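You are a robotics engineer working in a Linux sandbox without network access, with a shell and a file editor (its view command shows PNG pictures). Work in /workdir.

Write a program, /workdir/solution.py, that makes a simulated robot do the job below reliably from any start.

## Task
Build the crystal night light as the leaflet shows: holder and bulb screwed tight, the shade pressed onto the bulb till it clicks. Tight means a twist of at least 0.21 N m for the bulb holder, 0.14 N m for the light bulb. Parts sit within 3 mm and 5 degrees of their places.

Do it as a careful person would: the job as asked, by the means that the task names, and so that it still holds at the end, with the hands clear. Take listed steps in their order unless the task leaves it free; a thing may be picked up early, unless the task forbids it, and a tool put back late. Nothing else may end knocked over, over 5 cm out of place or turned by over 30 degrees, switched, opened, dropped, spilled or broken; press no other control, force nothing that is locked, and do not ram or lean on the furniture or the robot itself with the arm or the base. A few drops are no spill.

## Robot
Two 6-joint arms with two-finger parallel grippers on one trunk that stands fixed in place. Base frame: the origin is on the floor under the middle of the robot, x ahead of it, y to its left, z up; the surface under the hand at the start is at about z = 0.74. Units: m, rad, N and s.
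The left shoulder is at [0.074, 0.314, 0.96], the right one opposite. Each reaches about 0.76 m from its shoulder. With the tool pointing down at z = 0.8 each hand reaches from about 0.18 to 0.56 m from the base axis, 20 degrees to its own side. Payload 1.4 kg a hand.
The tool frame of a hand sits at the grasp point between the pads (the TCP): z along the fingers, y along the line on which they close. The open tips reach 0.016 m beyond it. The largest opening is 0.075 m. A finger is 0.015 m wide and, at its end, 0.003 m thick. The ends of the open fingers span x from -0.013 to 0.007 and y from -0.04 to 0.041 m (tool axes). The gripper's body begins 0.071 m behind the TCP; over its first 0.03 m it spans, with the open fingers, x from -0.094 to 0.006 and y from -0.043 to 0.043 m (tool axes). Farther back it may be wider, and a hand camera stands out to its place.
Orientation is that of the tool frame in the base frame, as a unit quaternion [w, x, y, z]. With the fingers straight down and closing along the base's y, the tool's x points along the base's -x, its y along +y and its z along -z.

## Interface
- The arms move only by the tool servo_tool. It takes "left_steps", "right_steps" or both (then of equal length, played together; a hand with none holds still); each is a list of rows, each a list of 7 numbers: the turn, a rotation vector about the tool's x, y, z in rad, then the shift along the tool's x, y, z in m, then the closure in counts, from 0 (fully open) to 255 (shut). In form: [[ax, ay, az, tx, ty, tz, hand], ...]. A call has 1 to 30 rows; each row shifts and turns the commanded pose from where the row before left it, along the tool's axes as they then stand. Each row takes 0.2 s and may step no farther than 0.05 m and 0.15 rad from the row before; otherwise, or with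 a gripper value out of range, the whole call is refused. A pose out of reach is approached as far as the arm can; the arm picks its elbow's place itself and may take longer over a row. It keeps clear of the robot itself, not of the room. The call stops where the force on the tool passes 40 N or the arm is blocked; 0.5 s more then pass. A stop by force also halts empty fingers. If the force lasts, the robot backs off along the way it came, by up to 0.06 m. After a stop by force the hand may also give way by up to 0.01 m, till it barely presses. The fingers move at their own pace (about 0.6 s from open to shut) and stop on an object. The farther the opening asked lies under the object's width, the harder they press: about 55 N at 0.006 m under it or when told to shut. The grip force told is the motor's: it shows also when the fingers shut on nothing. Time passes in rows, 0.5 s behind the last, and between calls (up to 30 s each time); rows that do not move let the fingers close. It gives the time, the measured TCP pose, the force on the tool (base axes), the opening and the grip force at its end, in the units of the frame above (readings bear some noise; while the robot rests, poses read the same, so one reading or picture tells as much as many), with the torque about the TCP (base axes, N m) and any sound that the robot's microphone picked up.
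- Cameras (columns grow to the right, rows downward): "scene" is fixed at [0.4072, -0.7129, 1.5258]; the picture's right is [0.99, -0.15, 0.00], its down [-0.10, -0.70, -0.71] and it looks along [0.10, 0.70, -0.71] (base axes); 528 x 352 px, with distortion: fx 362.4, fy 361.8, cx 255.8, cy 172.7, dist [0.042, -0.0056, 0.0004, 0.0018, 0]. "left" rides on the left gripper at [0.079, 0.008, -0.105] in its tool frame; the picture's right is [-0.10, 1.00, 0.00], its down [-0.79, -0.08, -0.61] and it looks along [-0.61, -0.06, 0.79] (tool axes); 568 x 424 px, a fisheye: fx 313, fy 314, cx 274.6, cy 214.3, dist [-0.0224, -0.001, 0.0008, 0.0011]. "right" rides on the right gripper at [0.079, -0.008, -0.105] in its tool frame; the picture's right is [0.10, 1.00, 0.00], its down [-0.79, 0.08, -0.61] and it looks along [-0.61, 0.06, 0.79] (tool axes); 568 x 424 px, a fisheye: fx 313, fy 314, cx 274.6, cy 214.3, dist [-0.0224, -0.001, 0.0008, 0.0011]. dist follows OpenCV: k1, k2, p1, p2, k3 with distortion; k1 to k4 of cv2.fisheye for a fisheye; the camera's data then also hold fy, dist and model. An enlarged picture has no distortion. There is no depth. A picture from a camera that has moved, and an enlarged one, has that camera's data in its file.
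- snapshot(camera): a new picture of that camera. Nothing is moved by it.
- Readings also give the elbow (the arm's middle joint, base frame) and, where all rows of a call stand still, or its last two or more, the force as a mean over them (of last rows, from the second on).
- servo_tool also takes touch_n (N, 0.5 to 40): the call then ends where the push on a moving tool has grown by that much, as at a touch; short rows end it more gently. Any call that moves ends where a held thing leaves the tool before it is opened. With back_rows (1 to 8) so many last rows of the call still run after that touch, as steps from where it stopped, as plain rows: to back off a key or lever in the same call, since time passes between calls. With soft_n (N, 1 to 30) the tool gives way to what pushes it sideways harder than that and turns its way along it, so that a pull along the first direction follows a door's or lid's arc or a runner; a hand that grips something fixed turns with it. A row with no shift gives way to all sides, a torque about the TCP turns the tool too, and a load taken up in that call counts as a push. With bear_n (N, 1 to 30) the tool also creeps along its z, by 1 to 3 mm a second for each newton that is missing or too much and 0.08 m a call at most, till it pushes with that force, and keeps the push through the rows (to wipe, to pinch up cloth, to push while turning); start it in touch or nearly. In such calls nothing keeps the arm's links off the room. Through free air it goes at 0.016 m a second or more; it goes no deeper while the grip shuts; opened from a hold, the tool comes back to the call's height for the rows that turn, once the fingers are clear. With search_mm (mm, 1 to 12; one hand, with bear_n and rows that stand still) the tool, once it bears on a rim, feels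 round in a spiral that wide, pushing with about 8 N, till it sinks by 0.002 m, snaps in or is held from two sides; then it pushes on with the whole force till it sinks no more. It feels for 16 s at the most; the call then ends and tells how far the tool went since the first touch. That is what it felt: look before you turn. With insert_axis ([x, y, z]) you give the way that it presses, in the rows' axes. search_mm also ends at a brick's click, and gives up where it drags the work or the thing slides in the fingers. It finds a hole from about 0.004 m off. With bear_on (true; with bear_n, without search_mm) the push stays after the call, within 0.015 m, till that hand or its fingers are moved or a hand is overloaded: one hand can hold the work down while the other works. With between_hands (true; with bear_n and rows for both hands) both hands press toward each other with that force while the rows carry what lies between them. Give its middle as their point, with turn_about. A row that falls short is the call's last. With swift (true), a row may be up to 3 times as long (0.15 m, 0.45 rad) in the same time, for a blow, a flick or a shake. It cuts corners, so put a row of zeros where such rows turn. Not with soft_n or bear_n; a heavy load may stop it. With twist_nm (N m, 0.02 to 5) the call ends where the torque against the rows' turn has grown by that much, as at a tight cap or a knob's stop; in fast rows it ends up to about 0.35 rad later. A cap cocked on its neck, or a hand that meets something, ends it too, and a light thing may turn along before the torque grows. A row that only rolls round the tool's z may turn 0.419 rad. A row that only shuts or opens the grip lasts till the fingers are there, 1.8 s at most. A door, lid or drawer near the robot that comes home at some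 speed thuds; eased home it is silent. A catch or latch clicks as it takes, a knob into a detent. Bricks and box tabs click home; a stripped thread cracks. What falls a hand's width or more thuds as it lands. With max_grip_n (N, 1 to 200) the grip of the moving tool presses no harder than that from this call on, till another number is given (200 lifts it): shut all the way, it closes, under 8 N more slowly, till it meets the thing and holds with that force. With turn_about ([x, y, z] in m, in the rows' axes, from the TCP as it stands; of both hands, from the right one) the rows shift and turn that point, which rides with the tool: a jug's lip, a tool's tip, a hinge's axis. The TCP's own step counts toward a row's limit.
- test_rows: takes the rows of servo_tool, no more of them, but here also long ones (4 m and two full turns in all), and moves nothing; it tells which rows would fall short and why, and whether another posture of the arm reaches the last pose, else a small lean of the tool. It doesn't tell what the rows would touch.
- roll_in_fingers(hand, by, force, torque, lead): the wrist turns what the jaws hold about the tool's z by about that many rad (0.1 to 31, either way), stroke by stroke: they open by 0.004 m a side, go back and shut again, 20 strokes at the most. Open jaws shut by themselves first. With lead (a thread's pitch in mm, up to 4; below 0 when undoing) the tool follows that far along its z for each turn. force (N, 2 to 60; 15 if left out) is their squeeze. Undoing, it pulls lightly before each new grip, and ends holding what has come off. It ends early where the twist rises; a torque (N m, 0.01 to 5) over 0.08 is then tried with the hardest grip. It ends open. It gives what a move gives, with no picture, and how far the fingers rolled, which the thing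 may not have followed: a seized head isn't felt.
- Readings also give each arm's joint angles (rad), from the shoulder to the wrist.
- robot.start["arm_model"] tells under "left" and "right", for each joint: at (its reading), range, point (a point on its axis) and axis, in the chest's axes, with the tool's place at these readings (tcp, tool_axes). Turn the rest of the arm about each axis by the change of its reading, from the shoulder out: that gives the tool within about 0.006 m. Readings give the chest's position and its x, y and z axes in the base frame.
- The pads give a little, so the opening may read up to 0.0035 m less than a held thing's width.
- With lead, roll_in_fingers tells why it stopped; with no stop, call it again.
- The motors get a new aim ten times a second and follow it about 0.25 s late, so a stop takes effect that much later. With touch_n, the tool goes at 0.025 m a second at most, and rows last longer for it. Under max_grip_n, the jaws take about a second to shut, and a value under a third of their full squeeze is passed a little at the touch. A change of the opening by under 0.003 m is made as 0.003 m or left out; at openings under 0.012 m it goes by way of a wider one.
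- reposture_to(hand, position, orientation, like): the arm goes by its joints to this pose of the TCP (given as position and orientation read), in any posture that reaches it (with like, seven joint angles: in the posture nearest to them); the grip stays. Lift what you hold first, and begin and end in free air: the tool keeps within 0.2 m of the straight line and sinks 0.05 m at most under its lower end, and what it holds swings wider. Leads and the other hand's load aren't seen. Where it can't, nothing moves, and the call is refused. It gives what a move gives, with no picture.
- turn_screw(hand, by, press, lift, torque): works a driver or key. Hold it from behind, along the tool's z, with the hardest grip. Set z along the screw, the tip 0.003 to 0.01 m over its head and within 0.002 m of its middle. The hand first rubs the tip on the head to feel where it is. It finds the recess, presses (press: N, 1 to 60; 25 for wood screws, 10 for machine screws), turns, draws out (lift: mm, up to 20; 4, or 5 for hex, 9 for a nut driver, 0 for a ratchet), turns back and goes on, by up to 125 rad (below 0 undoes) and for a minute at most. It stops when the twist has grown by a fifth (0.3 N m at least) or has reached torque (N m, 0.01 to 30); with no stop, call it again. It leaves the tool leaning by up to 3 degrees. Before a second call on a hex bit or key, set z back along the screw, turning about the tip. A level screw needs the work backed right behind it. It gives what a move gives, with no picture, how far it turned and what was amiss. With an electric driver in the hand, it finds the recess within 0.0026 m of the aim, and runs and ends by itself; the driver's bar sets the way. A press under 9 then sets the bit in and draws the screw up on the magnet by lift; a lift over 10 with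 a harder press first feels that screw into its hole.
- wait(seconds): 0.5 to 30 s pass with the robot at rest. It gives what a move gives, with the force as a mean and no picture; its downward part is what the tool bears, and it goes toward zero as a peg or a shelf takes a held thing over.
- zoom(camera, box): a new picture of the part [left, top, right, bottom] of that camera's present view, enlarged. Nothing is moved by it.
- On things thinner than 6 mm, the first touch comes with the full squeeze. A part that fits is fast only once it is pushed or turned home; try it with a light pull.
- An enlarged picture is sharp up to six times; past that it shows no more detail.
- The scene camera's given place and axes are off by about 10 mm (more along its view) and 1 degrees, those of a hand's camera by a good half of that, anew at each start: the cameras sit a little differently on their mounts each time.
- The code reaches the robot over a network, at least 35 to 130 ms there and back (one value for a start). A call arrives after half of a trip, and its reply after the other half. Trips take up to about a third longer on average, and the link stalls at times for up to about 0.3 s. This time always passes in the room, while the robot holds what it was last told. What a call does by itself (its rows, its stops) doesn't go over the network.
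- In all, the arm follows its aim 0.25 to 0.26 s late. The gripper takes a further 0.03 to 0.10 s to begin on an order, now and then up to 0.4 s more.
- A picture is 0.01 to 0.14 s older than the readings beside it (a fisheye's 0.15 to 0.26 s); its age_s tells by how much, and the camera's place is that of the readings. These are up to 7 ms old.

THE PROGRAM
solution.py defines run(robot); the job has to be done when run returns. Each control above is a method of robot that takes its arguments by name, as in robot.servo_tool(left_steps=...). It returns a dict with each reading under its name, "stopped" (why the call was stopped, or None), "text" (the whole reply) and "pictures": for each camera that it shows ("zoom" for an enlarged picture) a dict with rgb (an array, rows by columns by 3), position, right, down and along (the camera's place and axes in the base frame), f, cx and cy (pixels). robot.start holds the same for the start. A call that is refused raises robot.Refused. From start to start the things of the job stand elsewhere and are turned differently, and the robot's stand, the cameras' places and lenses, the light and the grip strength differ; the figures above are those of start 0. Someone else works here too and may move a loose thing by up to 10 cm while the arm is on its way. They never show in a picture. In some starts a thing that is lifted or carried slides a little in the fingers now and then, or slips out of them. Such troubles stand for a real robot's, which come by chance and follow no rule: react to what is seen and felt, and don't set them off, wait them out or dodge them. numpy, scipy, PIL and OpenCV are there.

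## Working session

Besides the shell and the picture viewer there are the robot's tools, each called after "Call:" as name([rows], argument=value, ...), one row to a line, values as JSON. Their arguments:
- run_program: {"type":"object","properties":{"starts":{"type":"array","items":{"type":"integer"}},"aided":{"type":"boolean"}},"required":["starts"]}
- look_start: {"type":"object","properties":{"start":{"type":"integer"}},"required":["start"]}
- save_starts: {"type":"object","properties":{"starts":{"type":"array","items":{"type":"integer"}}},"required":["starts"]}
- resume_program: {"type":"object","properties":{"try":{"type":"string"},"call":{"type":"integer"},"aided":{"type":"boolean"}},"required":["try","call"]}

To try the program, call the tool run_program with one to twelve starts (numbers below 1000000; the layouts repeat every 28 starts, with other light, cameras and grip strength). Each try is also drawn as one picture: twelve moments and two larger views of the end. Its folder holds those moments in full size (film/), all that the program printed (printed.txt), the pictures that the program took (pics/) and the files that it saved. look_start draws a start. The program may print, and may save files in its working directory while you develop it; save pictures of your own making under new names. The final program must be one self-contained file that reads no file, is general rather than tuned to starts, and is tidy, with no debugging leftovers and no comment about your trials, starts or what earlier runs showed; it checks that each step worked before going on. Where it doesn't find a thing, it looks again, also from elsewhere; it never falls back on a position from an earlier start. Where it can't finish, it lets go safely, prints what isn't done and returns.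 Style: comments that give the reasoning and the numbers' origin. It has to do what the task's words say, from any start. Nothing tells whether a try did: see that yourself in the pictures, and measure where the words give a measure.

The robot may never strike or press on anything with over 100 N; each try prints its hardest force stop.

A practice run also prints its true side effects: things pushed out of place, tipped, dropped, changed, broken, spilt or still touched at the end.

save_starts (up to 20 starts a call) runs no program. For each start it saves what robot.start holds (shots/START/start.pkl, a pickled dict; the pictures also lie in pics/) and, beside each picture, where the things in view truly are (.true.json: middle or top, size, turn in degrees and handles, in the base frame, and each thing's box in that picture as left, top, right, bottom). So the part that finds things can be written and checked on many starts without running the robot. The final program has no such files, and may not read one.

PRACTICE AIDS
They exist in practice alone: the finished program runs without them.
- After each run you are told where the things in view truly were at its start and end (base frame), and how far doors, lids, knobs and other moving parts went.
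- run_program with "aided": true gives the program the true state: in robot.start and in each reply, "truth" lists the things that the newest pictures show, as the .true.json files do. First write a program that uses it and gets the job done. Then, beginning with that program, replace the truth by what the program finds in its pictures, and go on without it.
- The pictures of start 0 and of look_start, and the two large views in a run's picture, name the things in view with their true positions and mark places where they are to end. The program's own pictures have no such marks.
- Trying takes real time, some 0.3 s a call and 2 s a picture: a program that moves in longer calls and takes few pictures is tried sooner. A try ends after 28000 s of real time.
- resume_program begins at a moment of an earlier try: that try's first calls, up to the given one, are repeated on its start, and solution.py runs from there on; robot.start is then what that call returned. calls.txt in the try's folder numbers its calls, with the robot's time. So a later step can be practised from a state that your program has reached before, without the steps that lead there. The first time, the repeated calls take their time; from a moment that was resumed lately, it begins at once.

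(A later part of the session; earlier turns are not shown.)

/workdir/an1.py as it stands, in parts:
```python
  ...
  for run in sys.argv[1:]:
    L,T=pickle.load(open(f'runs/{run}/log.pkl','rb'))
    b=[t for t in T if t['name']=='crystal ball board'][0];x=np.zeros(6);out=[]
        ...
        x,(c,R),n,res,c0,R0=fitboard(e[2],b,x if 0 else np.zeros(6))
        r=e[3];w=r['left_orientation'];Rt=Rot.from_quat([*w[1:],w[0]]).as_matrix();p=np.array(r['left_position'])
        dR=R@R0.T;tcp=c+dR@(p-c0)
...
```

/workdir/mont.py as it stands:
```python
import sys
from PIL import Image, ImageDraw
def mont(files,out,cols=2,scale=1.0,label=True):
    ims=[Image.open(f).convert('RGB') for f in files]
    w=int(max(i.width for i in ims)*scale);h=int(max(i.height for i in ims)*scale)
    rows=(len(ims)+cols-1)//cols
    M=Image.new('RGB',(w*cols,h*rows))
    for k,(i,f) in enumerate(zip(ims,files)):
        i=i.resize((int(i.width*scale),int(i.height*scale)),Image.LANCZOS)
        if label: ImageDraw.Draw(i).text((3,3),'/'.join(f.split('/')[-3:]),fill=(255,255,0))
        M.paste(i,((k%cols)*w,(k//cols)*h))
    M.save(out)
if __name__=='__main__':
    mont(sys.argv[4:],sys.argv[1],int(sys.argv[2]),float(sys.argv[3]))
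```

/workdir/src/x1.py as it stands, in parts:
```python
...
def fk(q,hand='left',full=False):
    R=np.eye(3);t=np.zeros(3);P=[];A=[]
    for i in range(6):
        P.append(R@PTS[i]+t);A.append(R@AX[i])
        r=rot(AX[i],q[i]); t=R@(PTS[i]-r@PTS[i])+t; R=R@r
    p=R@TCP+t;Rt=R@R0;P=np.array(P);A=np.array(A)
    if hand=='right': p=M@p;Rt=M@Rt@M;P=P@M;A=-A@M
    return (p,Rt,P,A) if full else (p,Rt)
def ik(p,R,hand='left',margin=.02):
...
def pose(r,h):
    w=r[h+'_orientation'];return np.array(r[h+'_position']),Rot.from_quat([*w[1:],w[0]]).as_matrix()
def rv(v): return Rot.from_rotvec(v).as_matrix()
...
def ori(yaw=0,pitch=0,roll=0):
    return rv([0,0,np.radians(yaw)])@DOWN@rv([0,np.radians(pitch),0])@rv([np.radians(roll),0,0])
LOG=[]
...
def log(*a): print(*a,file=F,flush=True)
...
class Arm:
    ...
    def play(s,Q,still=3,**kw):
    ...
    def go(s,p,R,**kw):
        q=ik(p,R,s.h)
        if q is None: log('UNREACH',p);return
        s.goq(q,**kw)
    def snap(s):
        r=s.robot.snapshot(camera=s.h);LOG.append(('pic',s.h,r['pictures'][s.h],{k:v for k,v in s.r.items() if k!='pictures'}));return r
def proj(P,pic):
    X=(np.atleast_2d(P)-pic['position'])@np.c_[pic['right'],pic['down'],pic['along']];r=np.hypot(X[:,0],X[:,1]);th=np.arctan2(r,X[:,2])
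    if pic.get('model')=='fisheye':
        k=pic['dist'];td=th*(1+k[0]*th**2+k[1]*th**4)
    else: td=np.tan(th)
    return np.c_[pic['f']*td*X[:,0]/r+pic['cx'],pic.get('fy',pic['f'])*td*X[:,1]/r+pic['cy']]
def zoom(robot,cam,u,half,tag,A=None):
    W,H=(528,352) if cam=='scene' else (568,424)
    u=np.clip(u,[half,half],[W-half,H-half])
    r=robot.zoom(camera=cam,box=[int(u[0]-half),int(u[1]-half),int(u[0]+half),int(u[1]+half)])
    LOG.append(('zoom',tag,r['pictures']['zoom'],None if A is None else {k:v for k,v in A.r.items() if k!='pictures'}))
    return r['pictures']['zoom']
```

Call:
run_program(starts=[0], aided=true)

```text
start 0: the program ran to its end; ended at 56 s after 44 calls; force stops 0; side effects: none; picture: runs/007_start0/film.png
truly, at the start (base frame, m): night light foot middle [0.462, 0.001, 0.838], turned -28.0 degrees; bronze collar middle [0.309, 0.271, 0.746], turned 84.0 degrees; large crystal ball middle [0.505, 0.295, 0.769], turned 93.0 degrees; brass bead middle [0.348, 0.17, 0.75], turned -96.0 degrees; small crystal ball middle [0.567, 0.428, 0.758], turned 89.0 degrees; drip dish middle [0.594, 0.269, 0.759], turned 88.0 degrees; candle sleeve middle [0.459, 0.206, 0.767], turned 9.0 degrees; bulb holder middle [0.406, -0.357, 0.763], turned 60.0 degrees; light bulb middle [0.481, -0.183, 0.756], turned -77.0 degrees; small lampshade middle [0.529, -0.346, 0.795], turned -84.0 degrees; lampshade board middle [0.458, -0.345, 0.751], turned -97.0 degrees; folded blue t-shirt middle [0.465, -0.76, 0.771], turned -89.0 degrees; folded blue t-shirt middle [0.475, -0.756, 0.75], turned -91.0 degrees; crystal ball board middle [0.495, 0.247, 0.749], turned -96.0 degrees
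truly, at the end (base frame, m): night light foot middle [0.335, 0.006, 0.838], turned -36.0 degrees; bronze collar middle [0.309, 0.271, 0.746], turned 84.0 degrees; large crystal ball middle [0.505, 0.295, 0.769], turned 93.0 degrees; brass bead middle [0.348, 0.17, 0.75], turned -96.0 degrees; small crystal ball middle [0.567, 0.428, 0.758], turned 89.0 degrees; drip dish middle [0.594, 0.269, 0.759], turned 88.0 degrees; candle sleeve middle [0.459, 0.206, 0.767], turned 9.0 degrees; bulb holder middle [0.406, -0.357, 0.763], turned 60.0 degrees; light bulb middle [0.481, -0.183, 0.756], turned -77.0 degrees; small lampshade middle [0.529, -0.346, 0.795], turned -84.0 degrees; crystal ball board middle [0.495, 0.247, 0.749], turned -96.0 degrees; lampshade board middle [0.458, -0.345, 0.751], turned -97.0 degrees
```

```bash
cd /workdir; tail -13 runs/007_start0/log.txt | cut -c1-200;  python3 mont.py v/a.png 3 1 $(ls runs/007_start0/pics/*_zoom.png | sed -n '1,2p;4,6p;9p')
```

```text
left 31.5 None [0.3006 0.2014 1.0017] [  6.0375   8.5906 -14.5963  16.7622  10.7858 -14.9433] [-0.1, -0.1, 1.0] 0.0748 {}
left 34.0 None [0.3989 0.0492 0.9658] [ -5.5091  -6.1081 -13.8336   9.8131 -10.7963 -12.    ] [0.1, 0.1, 0.1] 0.0748 {}
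left 35.6 None [0.4177 0.0326 0.9017] [ 2.4909 -6.1286  0.5043  4.4956 -3.7963 -9.    ] [1.2, -0.4, 1.2] 0.0748 {}
left 37.2 None [0.458  0.0018 0.9023] [  2.4909 -16.0719  27.5456 -29.6023  -1.7963  -9.    ] [-1.8, 0.8, -0.3] 0.0748 {}
left 39.4 None [0.4586 0.0021 0.9026] [  2.4909 -16.0719  27.5456 -29.6023   3.2037   9.    ] [-2.3, 2.0, 2.0] 0.0099 {}
left 40.8 None [0.4583 0.0022 0.9041] [  2.4909  26.521   26.7438 -39.3935   2.2037  16.    ] [0.1, -0.6, -2.2] 0.0099 {}
left 42.5 None [0.4527 0.0056 0.9053] [ 1.4909 46.4397 30.9398 -2.5081 -1.7963 17.    ] [0.6, -0.5, -5.2] 0.0095 {}
left 44.2 None [0.4526 0.0057 0.9053] [ 1.4909 46.4397 30.9398  1.4919 -1.7963 17.    ] [0.7, -0.2, -5.0] 0.0095 {}
left 47.5 None [0.3229 0.0139 0.9072] [-11.9812  41.2226   6.3075  76.3413  -3.7963   7.    ] [2.6, -1.5, -5.7] 0.0095 {}
left 49.8 None [0.3238 0.0117 0.9053] [-10.9812  -6.0474   2.1975  86.7213  -3.7963   9.    ] [-1.0, 2.1, 1.0] 0.0095 {}
left 52.2 None [0.3342 0.0001 0.9045] [ -8.9812 -21.3839 -10.6185  16.8737   0.2037   9.    ] [-0.9, 3.0, 4.5] 0.0095 {}
left 54.3 None [0.3337 0.0003 0.9015] [ -6.9812 -14.3839 -10.6185  14.8737   2.2037   7.    ] [1.1, -0.1, 0.7] 0.0748 {}
left 55.9 None [0.3003 0.0371 0.9313] [-10.9812  13.5343 -12.059  -29.604   -3.7963   5.    ] [0.8, -0.7, -0.1] 0.0748 {}
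```

View /workdir/v/a.png

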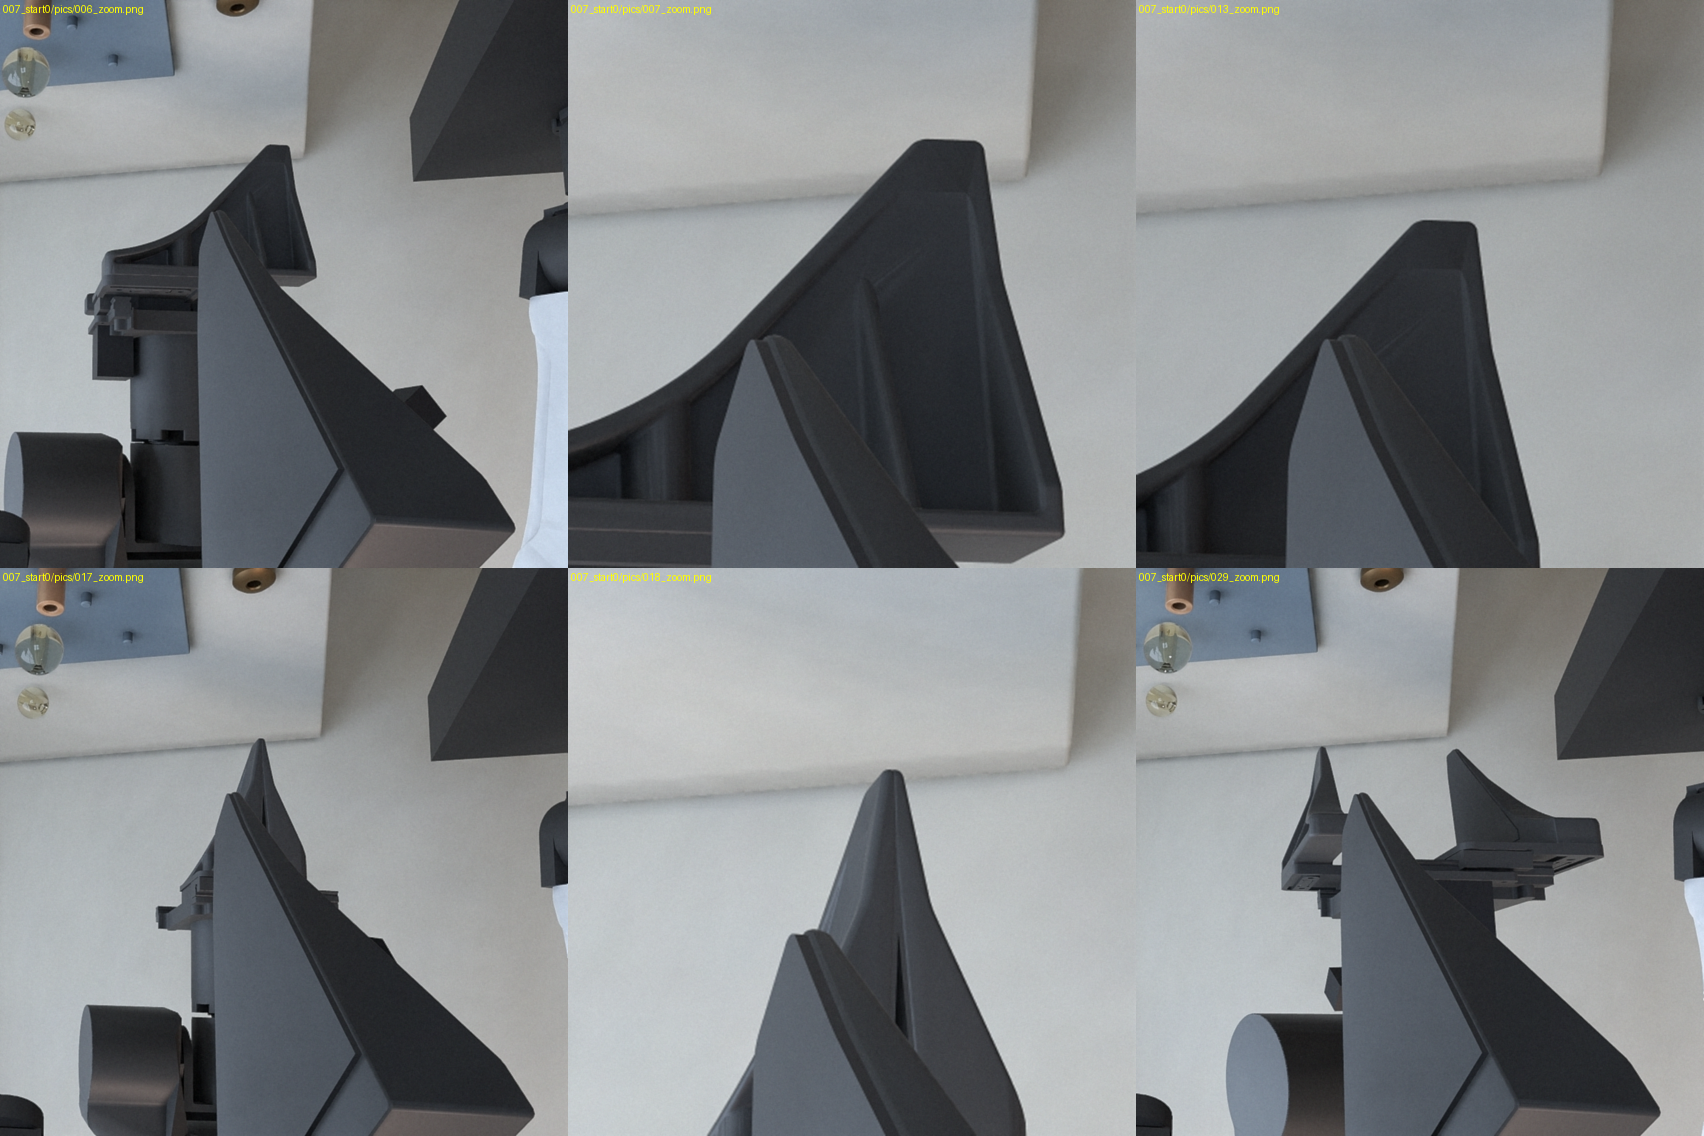

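```bash
cd /workdir
cat > an3.py <<'EOF'
import pickle,numpy as np,cv2,os
os.chdir('/tmp');exec(open('/workdir/src/x1.py').read());os.chdir('/workdir')
L,T=pickle.load(open('runs/007_start0/log.pkl','rb'))
Z=[e for e in L if e[0]=='zoom']
out=[]
for e,plane in [(Z[0],'xz'),(Z[1],'xz'),(Z[5],'yz')]:
    p,R=pose(e[3],'left');s=5000
    a=np.arange(-.12,.1,1/s) if e is Z[0] else np.arange(-.06,.04,1/s);b=np.arange(-.14,.03,1/s)
    A,B=np.meshgrid(a,b)
    X=np.stack([A,A*0-.04,B],-1) if plane=='xz' else np.stack([A*0,A,B],-1)
    u=proj(X.reshape(-1,3)@R.T+p,e[2]).reshape(*A.shape,2).astype(np.float32)
    im=cv2.remap(e[2]['rgb'],u[...,0],u[...,1],cv2.INTER_LINEAR);im=np.clip(255*(im/255.)**.6,0,255).astype(np.uint8)
    for v in np.arange(-.14,.11,.01):
        c=(255,0,0) if abs(v)<1e-6 else (255,255,0)
        for w in np.arange(-.14,.03,.01): cv2.circle(im,(int((v-a[0])*s),int((w-b[0])*s)),2,(255,0,0) if abs(w)<1e-6 else c,-1)
    out.append(im)
cv2.imwrite('v/a.png',cv2.resize(np.hstack(out)[...,::-1],None,fx=.8,fy=.8,interpolation=cv2.INTER_AREA))
EOF
python3 an3.py
```

```text
(no output)
```

View /workdir/v/a.png

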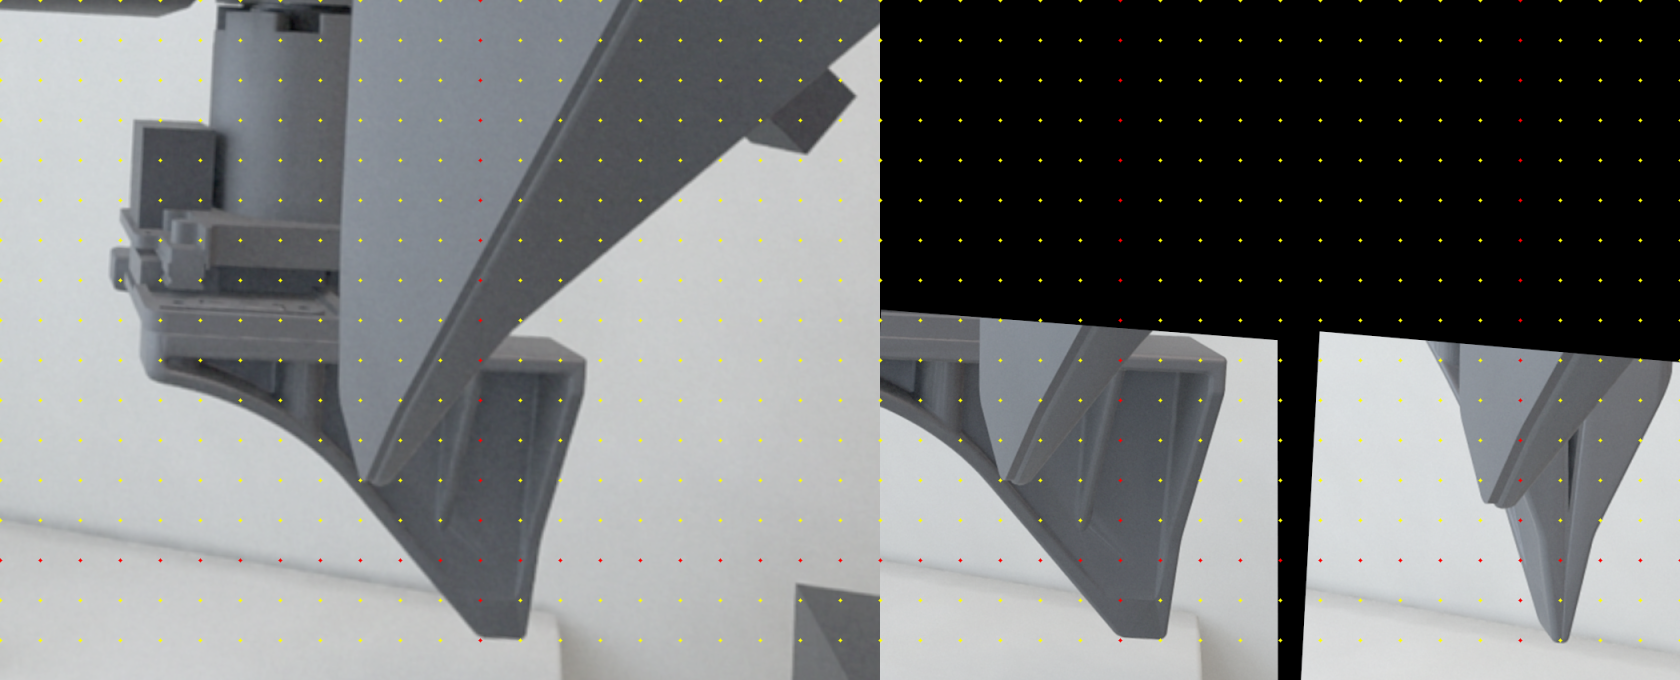

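```bash
cd /workdir
cat > src/e5.py <<'EOF'
def run(robot):
    L=Arm(robot,'left');R=Arm(robot,'right')
    T={t['name']:t for t in robot.start['truth']}
    b=np.array(T['crystal ball board']['centre'])
    R.go([.27,-.4,1.0],ori(0,-10))
    cam=np.array([.079,0,-.105])
    def aim(A,c,O,d,ang=18):
        al=np.array([-np.sin(np.radians(ang)),0,np.cos(np.radians(ang))])
        for dd in [d,d-.02,d-.04,d-.06]:
            p=c-O@(cam+al*dd)
            if ik(p,O,A.h) is not None and p[2]>.83: A.go(p,O,still=4);return True
        log('skip');return False
    seq=[(0,p,0) for p in [15,10,5,0,-5,-10,-15,-20,-25,-30,-20,-10,-5,0,5,10]]+[(0,0,r) for r in [-20,-10,-5,0,5,10,20,10,5,0,-5,-10]]+[(y,0,0) for y in [-30,-60,-90,-60,0,40,90]]+[(90,p,0) for p in [8,15,25,15]]+[(-90,p,0) for p in [15,25,8]]+[(-45,15,0),(45,15,0),(45,-20,0),(-45,-20,0)]
    for y,p,r in seq:
        if aim(L,b,ori(y,p,r),.33): L.snap()
    L.go([.3,.3,.98],ori(0,0));pic=L.snap()['pictures']['left']
    for g in [0,120,255]:
        L.g=g;L.play([],still=5);p,Rt=pose(L.r,'left');w=L.r['left_gripper_width']
        for sgn in [-1,1]:zoom(robot,'left',proj(p+Rt@[0,sgn*w/2,.008],pic)[0],47,'tip',L)
    L.g=0
    for n in ['bronze collar','brass bead','candle sleeve','large crystal ball','small crystal ball','drip dish','night light foot']:
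        c=np.array(T[n]['centre']);az=np.degrees(np.arctan2(c[1]-.3,c[0]-.06))
        if n.endswith('foot'): c[2]=.755
        for da in [0,40,-40,70,-70]:
            O=ori(az+da,-45);p=c-rv([0,0,np.radians(az+da)])@[.085,0,0];p[2]=.815
            q=ik(p,O,'left')
            if q is not None and p[0]>.28 and (O@cam+p)[0]>.2: break
        else: continue
        L.go(p+[0,0,.1],O,still=0);L.go(p,O);pic=L.snap()['pictures']['left']
        zoom(robot,'left',proj(c,pic)[0],95 if n.endswith('foot') else 70,n,L);L.go(p+[0,0,.1],O,still=0)
    pickle.dump((LOG,T),open('log.pkl','wb'))
EOF
cat src/x1.py src/e5.py > solution.py
```

```text
(no output)
```

Call:
run_program(starts=[5,19], aided=true)

```text
start 5: the program ran to its end; ended at 134 s after 132 calls; force stops 0; side effects: none; picture: runs/008_start5/film.png
truly, at the start (base frame, m): night light foot middle [0.426, 0.094, 0.838], turned 46.0 degrees; bronze collar middle [0.524, 0.394, 0.754], turned -17.0 degrees; large crystal ball middle [0.447, 0.344, 0.769], turned -70.0 degrees; brass bead middle [0.293, 0.43, 0.754], turned -107.0 degrees; small crystal ball middle [0.48, 0.259, 0.764], turned 177.0 degrees; drip dish middle [0.26, 0.224, 0.755], turned 35.0 degrees; candle sleeve middle [0.384, 0.426, 0.767], turned 55.0 degrees; bulb holder middle [0.319, -0.328, 0.763], turned 21.0 degrees; light bulb middle [0.273, -0.223, 0.764], turned -134.0 degrees; small lampshade middle [0.414, -0.114, 0.795], turned -111.0 degrees; crystal ball board middle [0.4, 0.344, 0.749], turned -88.0 degrees; lampshade board middle [0.375, -0.213, 0.751], turned -83.0 degrees; folded blue t-shirt middle [0.415, -0.66, 0.771], turned -89.0 degrees; folded blue t-shirt middle [0.425, -0.656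, 0.75], turned -91.0 degrees
truly, at the end (base frame, m): night light foot middle [0.426, 0.094, 0.838], turned 46.0 degrees; bronze collar middle [0.524, 0.394, 0.754], turned -17.0 degrees; large crystal ball middle [0.447, 0.344, 0.769], turned -69.0 degrees; small crystal ball middle [0.48, 0.259, 0.764], turned 177.0 degrees; drip dish middle [0.26, 0.224, 0.755], turned 35.0 degrees; candle sleeve middle [0.384, 0.426, 0.767], turned 55.0 degrees; bulb holder middle [0.319, -0.328, 0.763], turned 21.0 degrees; light bulb middle [0.273, -0.223, 0.764], turned -134.0 degrees; small lampshade middle [0.414, -0.114, 0.795], turned -111.0 degrees; crystal ball board middle [0.4, 0.344, 0.749], turned -88.0 degrees; lampshade board middle [0.375, -0.213, 0.751], turned -83.0 degrees; night light leaflet middle [0.71, 0.003, 0.873], turned -87.0 degrees; folded blue t-shirt middle [0.415, -0.66, 0.771], turned -89.0 degrees; folded blue t-shirt middle [0.425, -0.656, 0.75], turned -91.0 degrees

start 19: the program ran to its end; ended at 132 s after 132 calls; force stops 0; side effects: none; picture: runs/008_start19/film.png
truly, at the start (base frame, m): night light foot middle [0.42, 0.024, 0.838], turned 45.0 degrees; bronze collar middle [0.533, 0.413, 0.751], turned -98.0 degrees; large crystal ball middle [0.284, 0.37, 0.769], turned 177.0 degrees; brass bead middle [0.428, 0.474, 0.746], turned -15.0 degrees; small crystal ball middle [0.501, 0.273, 0.764], turned 1.0 degrees; drip dish middle [0.385, 0.339, 0.759], turned -121.0 degrees; candle sleeve middle [0.413, 0.226, 0.767], turned 69.0 degrees; bulb holder middle [0.449, -0.145, 0.763], turned -100.0 degrees; light bulb middle [0.289, -0.176, 0.764], turned -59.0 degrees; small lampshade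 middle [0.434, -0.317, 0.795], turned -70.0 degrees; crystal ball board middle [0.405, 0.309, 0.749], turned -83.0 degrees; lampshade board middle [0.389, -0.208, 0.751], turned -96.0 degrees; folded blue t-shirt middle [0.415, -0.66, 0.771], turned -89.0 degrees; folded blue t-shirt middle [0.425, -0.655, 0.75], turned -91.0 degrees
truly, at the end (base frame, m): night light foot middle [0.42, 0.024, 0.838], turned 45.0 degrees; bronze collar middle [0.533, 0.413, 0.751], turned -98.0 degrees; large crystal ball middle [0.284, 0.37, 0.769], turned 177.0 degrees; brass bead middle [0.428, 0.474, 0.746], turned -15.0 degrees; small crystal ball middle [0.501, 0.273, 0.764], turned 1.0 degrees; drip dish middle [0.385, 0.339, 0.759], turned -121.0 degrees; candle sleeve middle [0.413, 0.226, 0.767], turned 69.0 degrees; bulb holder middle [0.449, -0.145, 0.763], turned -100.0 degrees; light bulb middle [0.289, -0.176, 0.764], turned -59.0 degrees; small lampshade middle [0.434, -0.317, 0.795], turned -70.0 degrees; crystal ball board middle [0.405, 0.309, 0.749], turned -83.0 degrees; lampshade board middle [0.389, -0.208, 0.751], turned -96.0 degrees; folded blue t-shirt middle [0.415, -0.66, 0.771], turned -89.0 degrees; folded blue t-shirt middle [0.425, -0.655, 0.75], turned -91.0 degrees; night light leaflet middle [0.767, 0.047, 0.873], turned -76.0 degrees
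```

```bash
cd /workdir; cat > an4.py <<'EOF'
import pickle,sys,numpy as np,cv2,os
os.chdir('/tmp');exec(open('/workdir/src/x1.py').read());os.chdir('/workdir')
from scipy.optimize import least_squares
from scipy.ndimage import map_coordinates
np.set_printoptions(precision=2,suppress=True,linewidth=170)
def pr(P,pic,c,R):
    X=(P-c)@R;r=np.hypot(X[:,0],X[:,1]);th=np.arctan2(r,X[:,2]);k=pic['dist']
    td=th*(1+k[0]*th**2+k[1]*th**4+k[2]*th**6+k[3]*th**8)
    return np.c_[pic['f']*td*X[:,0]/r+pic['cx'],pic['fy']*td*X[:,1]/r+pic['cy']]
def orth(A):U,_,V=np.linalg.svd(A);return U@V
run=sys.argv[1]
L,T=pickle.load(open(f'runs/{run}/log.pkl','rb'));b=T['crystal ball board']
E=[e for e in L if e[0]=='pic'];E=E[:[i for i,e in enumerate(E) if abs(e[3]['left_position'][2]-.98)<.02 and abs(e[3]['left_position'][1]-.3)<.01 and i>35][0]]
ms=[]
for e in E:
    p,R=pose(e[3],'left');pic=e[2];ms.append(np.c_[R.T@np.c_[pic['right'],pic['down'],pic['along']],R.T@(pic['position']-p)])
m=np.mean(ms,0);mR,mp=orth(m[:,:3]),m[:,3]
Q=[]
for e in E:
    pic=e[2];R=orth(np.c_[pic['right'],pic['down'],pic['along']])@mR.T;Q.append(ik(pic['position']-R@mp,R,'left',-.1))
t=np.linspace(.03,.97,40)[:,None]
def pts(x):
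    Rz=rv([0,0,np.radians(b['yaw'])+x[12]]);C=np.array([[.12,.13,0],[-.12,.13,0],[-.12,-.13,0],[.12,-.13,0]])*[1+x[13],1+x[14],1]@Rz.T+[*b['centre'][:2],.748]
    return np.concatenate([C[i]*(1-t)+C[(i+1)%4]*t for i in range(4)]),np.repeat([C[(i+1)%4]-C[i] for i in range(4)],40,0),C.mean(0)
def cam(x,q):
    p,R=fk(q+x[:6]);return p+R@(mp+x[6:9]),R@rv(x[9:12])@mR
def edges(pic,x,q,W):
    rgb=pic['rgb'].astype(float);P,D,C=pts(x);cm=cam(x,q)
    blue=(rgb[...,2]-rgb[...,0])/(rgb.sum(2)/3+40);g=rgb.mean(2)
    u=pr(P,pic,*cm);d=pr(P+D*.01,pic,*cm)-u;d/=np.linalg.norm(d,axis=1)[:,None]
    n=np.c_[d[:,1],-d[:,0]];n*=np.sign(((u-pr(C[None],pic,*cm))*n).sum(1))[:,None]
    s=np.arange(-W-5,W+5.01,.25);S=u[:,None]+s[None,:,None]*n[:,None]
    f=lambda a:map_coordinates(a,[S[...,1],S[...,0]],order=1)
    B,G,Ee=f(blue),f(g),f(rgb[...,2]-rgb[...,0])
    sc=(Ee[:,:-8]-Ee[:,8:]);sc[:,:16]=0;sc[:,-16:]=0
    k=sc.argmax(1);i=np.arange(len(k));ok=(sc[i,k]>10)&(B[i,np.maximum(k-10,0)]>.12)&(G[i,np.minimum(k+20,len(s)-1)]>80)&(G[i,np.maximum(k-10,0)]>70)
    return ok,(u+(s[k+4])[:,None]*n)[ok],n[ok]
x=np.zeros(15);dq=np.zeros((len(E),6))
def r1(x,q,pic,ed): return ((pr(pts(x)[0][ed[0]],pic,*cam(x,q))-ed[1])*ed[2]).sum(1)
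for W in [30,14,8,4,3]:
    ED=[edges(e[2],x,q+d,W) for e,q,d in zip(E,Q,dq)]
    x=least_squares(lambda x:np.concatenate([r1(x,q+d,e[2],ed) for e,q,ed,d in zip(E,Q,ED,dq if W<10 else dq*0)]+[x[:6]*20,x[6:9]*200,x[9:12]*100,x[13:]*200]),x,loss='cauchy',f_scale=W/6).x
    for i in range(len(E)):
        dq[i]=least_squares(lambda d:np.r_[r1(x,Q[i]+d,E[i][2],ED[i]),d*[300,300,300,20,20,20]],dq[i],loss='cauchy',f_scale=W/6).x
    dq-=np.median(dq,0)*0
print(np.degrees(x[:6]),x[6:9]*1000,np.degrees(x[9:13]),x[13:]*1000)
for i,e in enumerate(E):
    q=Q[i];print(i,'sig %.2f'%q[1:4].sum(),q[4:],np.degrees(dq[i]),ED[i][0].sum(),'%.2f'%np.median(abs(r1(x,q+dq[i],e[2],ED[i]))))
pickle.dump((x,Q,dq,mp,mR),open(f'runs/{run}/an4.pkl','wb'))
EOF
python3 an4.py 008_start19 & python3 an4.py 008_start5 > /tmp/o5; wait; cut -d'[' -f3 /tmp/o5 | paste - - | cut -c1-130; head -1 /tmp/o5
```

```text
[ 0.77  2.   -0.78 -2.27  1.6   0.26] [-1.12 -3.36 23.39] [-0.43 -4.14  0.03  1.45] [-111.13 -111.34]
0 sig 3.33 [ 1.56 -0.01] [-0.04 -0.23 -0.01  0.21 -0.17 -0.3 ] 88 0.20
1 sig 3.23 [ 1.56 -0.01] [-0.08  0.06  0.13 -0.04 -0.16 -0.3 ] 95 0.22
2 sig 3.16 [ 1.56 -0.01] [-0.01 -0.02 -0.    0.11 -0.08 -0.35] 89 0.18
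3 sig 3.07 [ 1.56 -0.02] [-0.02 -0.08 -0.03  0.09 -0.09 -0.25] 94 0.25
4 sig 2.98 [ 1.56 -0.02] [ 0.01 -0.26 -0.02  0.13 -0.09 -0.3 ] 101 0.23
5 sig 2.89 [ 1.56 -0.02] [ 0.04 -0.02 -0.49  0.41 -0.01 -0.27] 101 0.21
6 sig 2.80 [ 1.56 -0.03] [ 0.94 -0.   -0.66  0.55  0.92  0.61] 100 0.19
7 sig 2.71 [ 1.56 -0.03] [ 0.83 -0.03 -0.79  0.66  0.84  0.45] 103 0.15
8 sig 2.63 [ 1.55 -0.04] [ 1.67  0.01 -0.97  0.72  1.57  0.95] 100 0.19
9 sig 2.79 [ 1.56 -0.03] [ 0.06  0.02 -0.64  0.41  0.19 -0.11] 100 0.19
10 sig 2.97 [ 1.56 -0.03] [ 0.   -0.3  -0.04  0.13  0.14 -0.01] 100 0.24
11 sig 3.05 [ 1.56 -0.03] [-0.01 -0.11 -0.01  0.09  0.08 -0.1 ] 90 0.23
12 sig 3.13 [ 1.56 -0.03] [-0.06 -0.05 -0.    0.1  -0.01 -0.1 ] 95 0.20
13 sig 3.22 [ 1.56 -0.03] [-0.05  0.03  0.22 -0.12  0.07  0.01] 93 0.19
14 sig 3.31 [ 1.57 -0.03] [-0.37 -0.32 -0.    0.28 -0.27 -0.33] 91 0.21
15 sig 3.27 [1.89 0.31] [-0.98 -0.1  -0.06 -0.02 -1.12 -0.26] 97 0.22
16 sig 3.19 [1.76 0.17] [-0.53 -0.07 -0.02  0.16 -0.49  0.12] 87 0.21
17 sig 3.18 [1.67 0.07] [-0.06  0.    0.    0.09 -0.14  0.05] 95 0.20
18 sig 3.17 [ 1.58 -0.02] [-0.   -0.04 -0.01  0.14  0.02 -0.03] 93 0.19
19 sig 3.17 [ 1.49 -0.11] [ 0.02 -0.02  0.01  0.12  0.04 -0.51] 92 0.23
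20 sig 3.17 [ 1.41 -0.2 ] [-0.    0.    0.14 -0.08  0.08 -0.93] 94 0.22
21 sig 3.27 [ 1.26 -0.37] [ 0.75 -0.07  0.02 -0.2   0.88 -0.66] 91 0.27
22 sig 3.20 [ 1.39 -0.22] [ 0.04  0.02  0.06  0.03  0.03 -1.05] 99 0.21
23 sig 3.18 [ 1.47 -0.13] [ 0.   -0.01  0.02  0.08  0.   -0.53] 96 0.22
24 sig 3.17 [ 1.56 -0.04] [-0.05 -0.04  0.    0.12 -0.09 -0.26] 100 0.22
25 sig 3.17 [1.64 0.05] [-0.34 -0.03 -0.03  0.12 -0.41 -0.33] 88 0.24
26 sig 3.17 [1.73 0.14] [-0.88 -0.06 -0.05  0.09 -0.92 -0.57] 93 0.21
27 sig 3.16 [ 1.58 -0.51] [1.39 0.04 0.07 0.   1.26 1.15] 106 0.17
28 sig 3.16 [ 1.58 -1.01] [ 2.25 -0.03  0.33 -0.17  2.24  2.2 ] 102 0.24
29 sig 3.16 [ 1.58 -1.53] [ 3.21 -0.02  0.86 -0.75  2.92  3.16] 99 0.25
30 sig 3.14 [ 1.58 -1.04] [ 2.45 -0.04  0.44 -0.35  2.3   1.95] 100 0.28
31 sig 3.13 [ 1.58 -0.04] [ 0.01 -0.03  0.    0.11 -0.07 -0.46] 95 0.23
32 sig 3.13 [1.58 0.62] [-1.62 -0.    0.03  0.01 -1.64 -1.71] 97 0.24
33 sig 3.16 [1.58 1.47] [-0.    0.01  0.1  -0.09 -0.21  1.35] 99 0.44
34 sig 3.16 [1.45 1.35] [ 0.01 -0.03  0.02  0.09  0.11  1.44] 93 0.36
35 sig 3.23 [1.34 1.22] [0.01 0.01 0.05 0.03 0.24 1.44] 88 0.26
36 sig 3.35 [1.21 1.04] [-0.03  0.15  0.04 -0.04  0.33  1.08] 88 0.25
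37 sig 3.25 [1.31 1.19] [-0.02 -0.06  0.    0.23  0.03  1.08] 95 0.33
38 sig 3.25 [ 1.8  -1.24] [ 3.03 -0.04  1.86 -1.15  2.73  3.55] 89 0.26
39 sig 3.33 [ 1.94 -1.09] [ 2.57 -0.04  2.61 -1.75  2.26  3.61] 98 0.22
40 sig 3.18 [ 1.72 -1.38] [ 3.67 -0.06  1.62 -1.02  3.16  3.52] 100 0.28
41 sig 3.35 [ 1.72 -0.6 ] [ 1.31 -0.    0.04  0.22  1.09  1.3 ] 93 0.21
42 sig 3.35 [1.45 0.54] [-1.04 -0.14  0.    0.43 -0.91 -1.01] 90 0.22
43 sig 2.97 [1.86 1.  ] [-3.42 -2.27  1.55 -1.31 -3.16 -3.09] 98 0.22
44 sig 2.97 [ 1.28 -1.06] [ 4.2  -3.56  2.99 -2.17  4.02  3.41] 112 0.23
-19.86   0.14   6.88] 	-0.    0.12  0.02 -0.36  0.05 -0.01] 85 0.20
 0.02  0.04  0.01 -0.25  0.12  0.02] 88 0.26	 0.02  0.05  0.01 -0.06 -0.02 -0.13] 89 0.22
 0.03  0.02 -0.01  0.15 -0.04 -0.16] 85 0.21	 0.03 -0.02 -0.04  0.27 -0.   -0.03] 94 0.21
 0.02  0.06  0.02  0.22 -0.07  0.04] 96 0.18	-0.   -0.04 -0.01  0.4  -0.03  0.13] 94 0.25
-0.02 -0.14  0.05  0.53 -0.05  0.2 ] 113 0.28	-0.   -0.01  0.03  0.49 -0.12  0.42] 89 0.21
-0.02 -0.06 -0.01  0.4   0.03  0.29] 97 0.21	-0.03 -0.04 -0.09  0.27  0.02  0.27] 93 0.22
-0.02 -0.06 -0.07  0.12  0.08  0.25] 89 0.25	 0.01 -0.01 -0.02 -0.22  0.05  0.16] 79 0.20
-0.   -0.01 -0.03 -0.31  0.06  0.15] 89 0.22	-0.01  0.18  0.01 -0.4   0.05  0.05] 86 0.24
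 0.91  0.35  0.01 -0.12  1.06 -0.21] 88 0.23	 0.08  0.05  0.01 -0.07  0.26 -0.62] 88 0.24
 0.11  0.05  0.01 -0.07  0.13 -0.37] 85 0.24	 0.03  0.02 -0.02 -0.16  0.05 -0.12] 82 0.27
-0.    0.01 -0.01 -0.22 -0.1   0.14] 87 0.23	-0.02 -0.   -0.02 -0.32 -0.13  0.46] 91 0.18
-0.4  -0.   -0.02 -0.19 -0.54  0.64] 94 0.25	 0.    0.03  0.   -0.18 -0.15  0.7 ] 94 0.22
 0.    0.07  0.03 -0.11 -0.05  0.41] 97 0.23	 0.01  0.09  0.02 -0.08  0.01  0.11] 90 0.24
 0.03  0.08 -0.    0.    0.02 -0.22] 88 0.26	 0.03  0.04  0.   -0.06  0.24 -0.54] 87 0.25
-1.16  0.07 -0.   -0.23 -1.04 -1.21] 109 0.19	-3.33  0.1  -0.01 -0.1  -2.56 -2.98] 109 0.26
-4.54 -0.02 -0.05  0.15 -3.37 -4.17] 115 0.28	-3.26  0.   -0.15 -0.   -2.65 -2.96] 104 0.26
 0.01 -0.04 -0.03 -0.19 -0.06 -0.31] 88 0.25	 2.18  0.26 -0.02 -0.17  1.78  1.7 ] 104 0.21
 3.06  0.49 -0.    0.13  2.36  2.59] 87 0.25	 2.66 -0.04 -0.08 -0.14  2.14  2.71] 90 0.42
 1.47 -0.04 -0.07 -0.3   1.11  1.42] 97 0.26	 1.81  0.01 -0.65 -0.08  1.02  1.76] 106 0.30
 2.05 -0.   -0.39  0.    1.54  2.2 ] 106 0.26	-3.4   0.08 -1.55  0.71 -2.37 -3.57] 112 0.30
-2.76  2.99 -5.48  2.88 -1.72 -3.48] 132 0.24	-3.47  0.05 -1.    0.58 -2.69 -3.71] 123 0.30
-1.77  0.02 -0.57 -0.15 -1.32 -2.01] 105 0.22	 1.65  0.09 -0.01 -0.33  1.12  1.23] 96 0.23
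 3.74  3.52 -2.38  1.98  3.54  3.6 ] 116 0.21	-3.42  3.3  -2.59  2.07 -3.16 -2.91] 108 0.24
[ 1.16 -3.97  2.8   0.65  2.47  2.3 ] [-19.86   0.14   6.88] [ 1.08  2.64 -0.03 -0.59] [0.46 0.8 ]
```

```bash
cd /workdir; cat >> an4.py <<'EOF'
ims=[]
for i in [3,8,21,29,33,44]:
    im=E[i][2]['rgb'].copy();u=pr(pts(x)[0],E[i][2],*cam(x,Q[i]))
    for a in u: cv2.circle(im,tuple(int(v) for v in a),1,(255,255,0),-1)
    for a in ED[i][1]: cv2.circle(im,tuple(int(v) for v in a),1,(255,0,0),-1)
    ims.append(im)
cv2.imwrite('v/a.png',np.vstack([np.hstack(ims[:3]),np.hstack(ims[3:])])[...,::-1])
EOF
python3 an4.py 008_start5 | head -1
```

```text
[ 1.16 -3.97  2.8   0.65  2.47  2.3 ] [-19.86   0.14   6.88] [ 1.08  2.64 -0.03 -0.59] [0.46 0.8 ]
```

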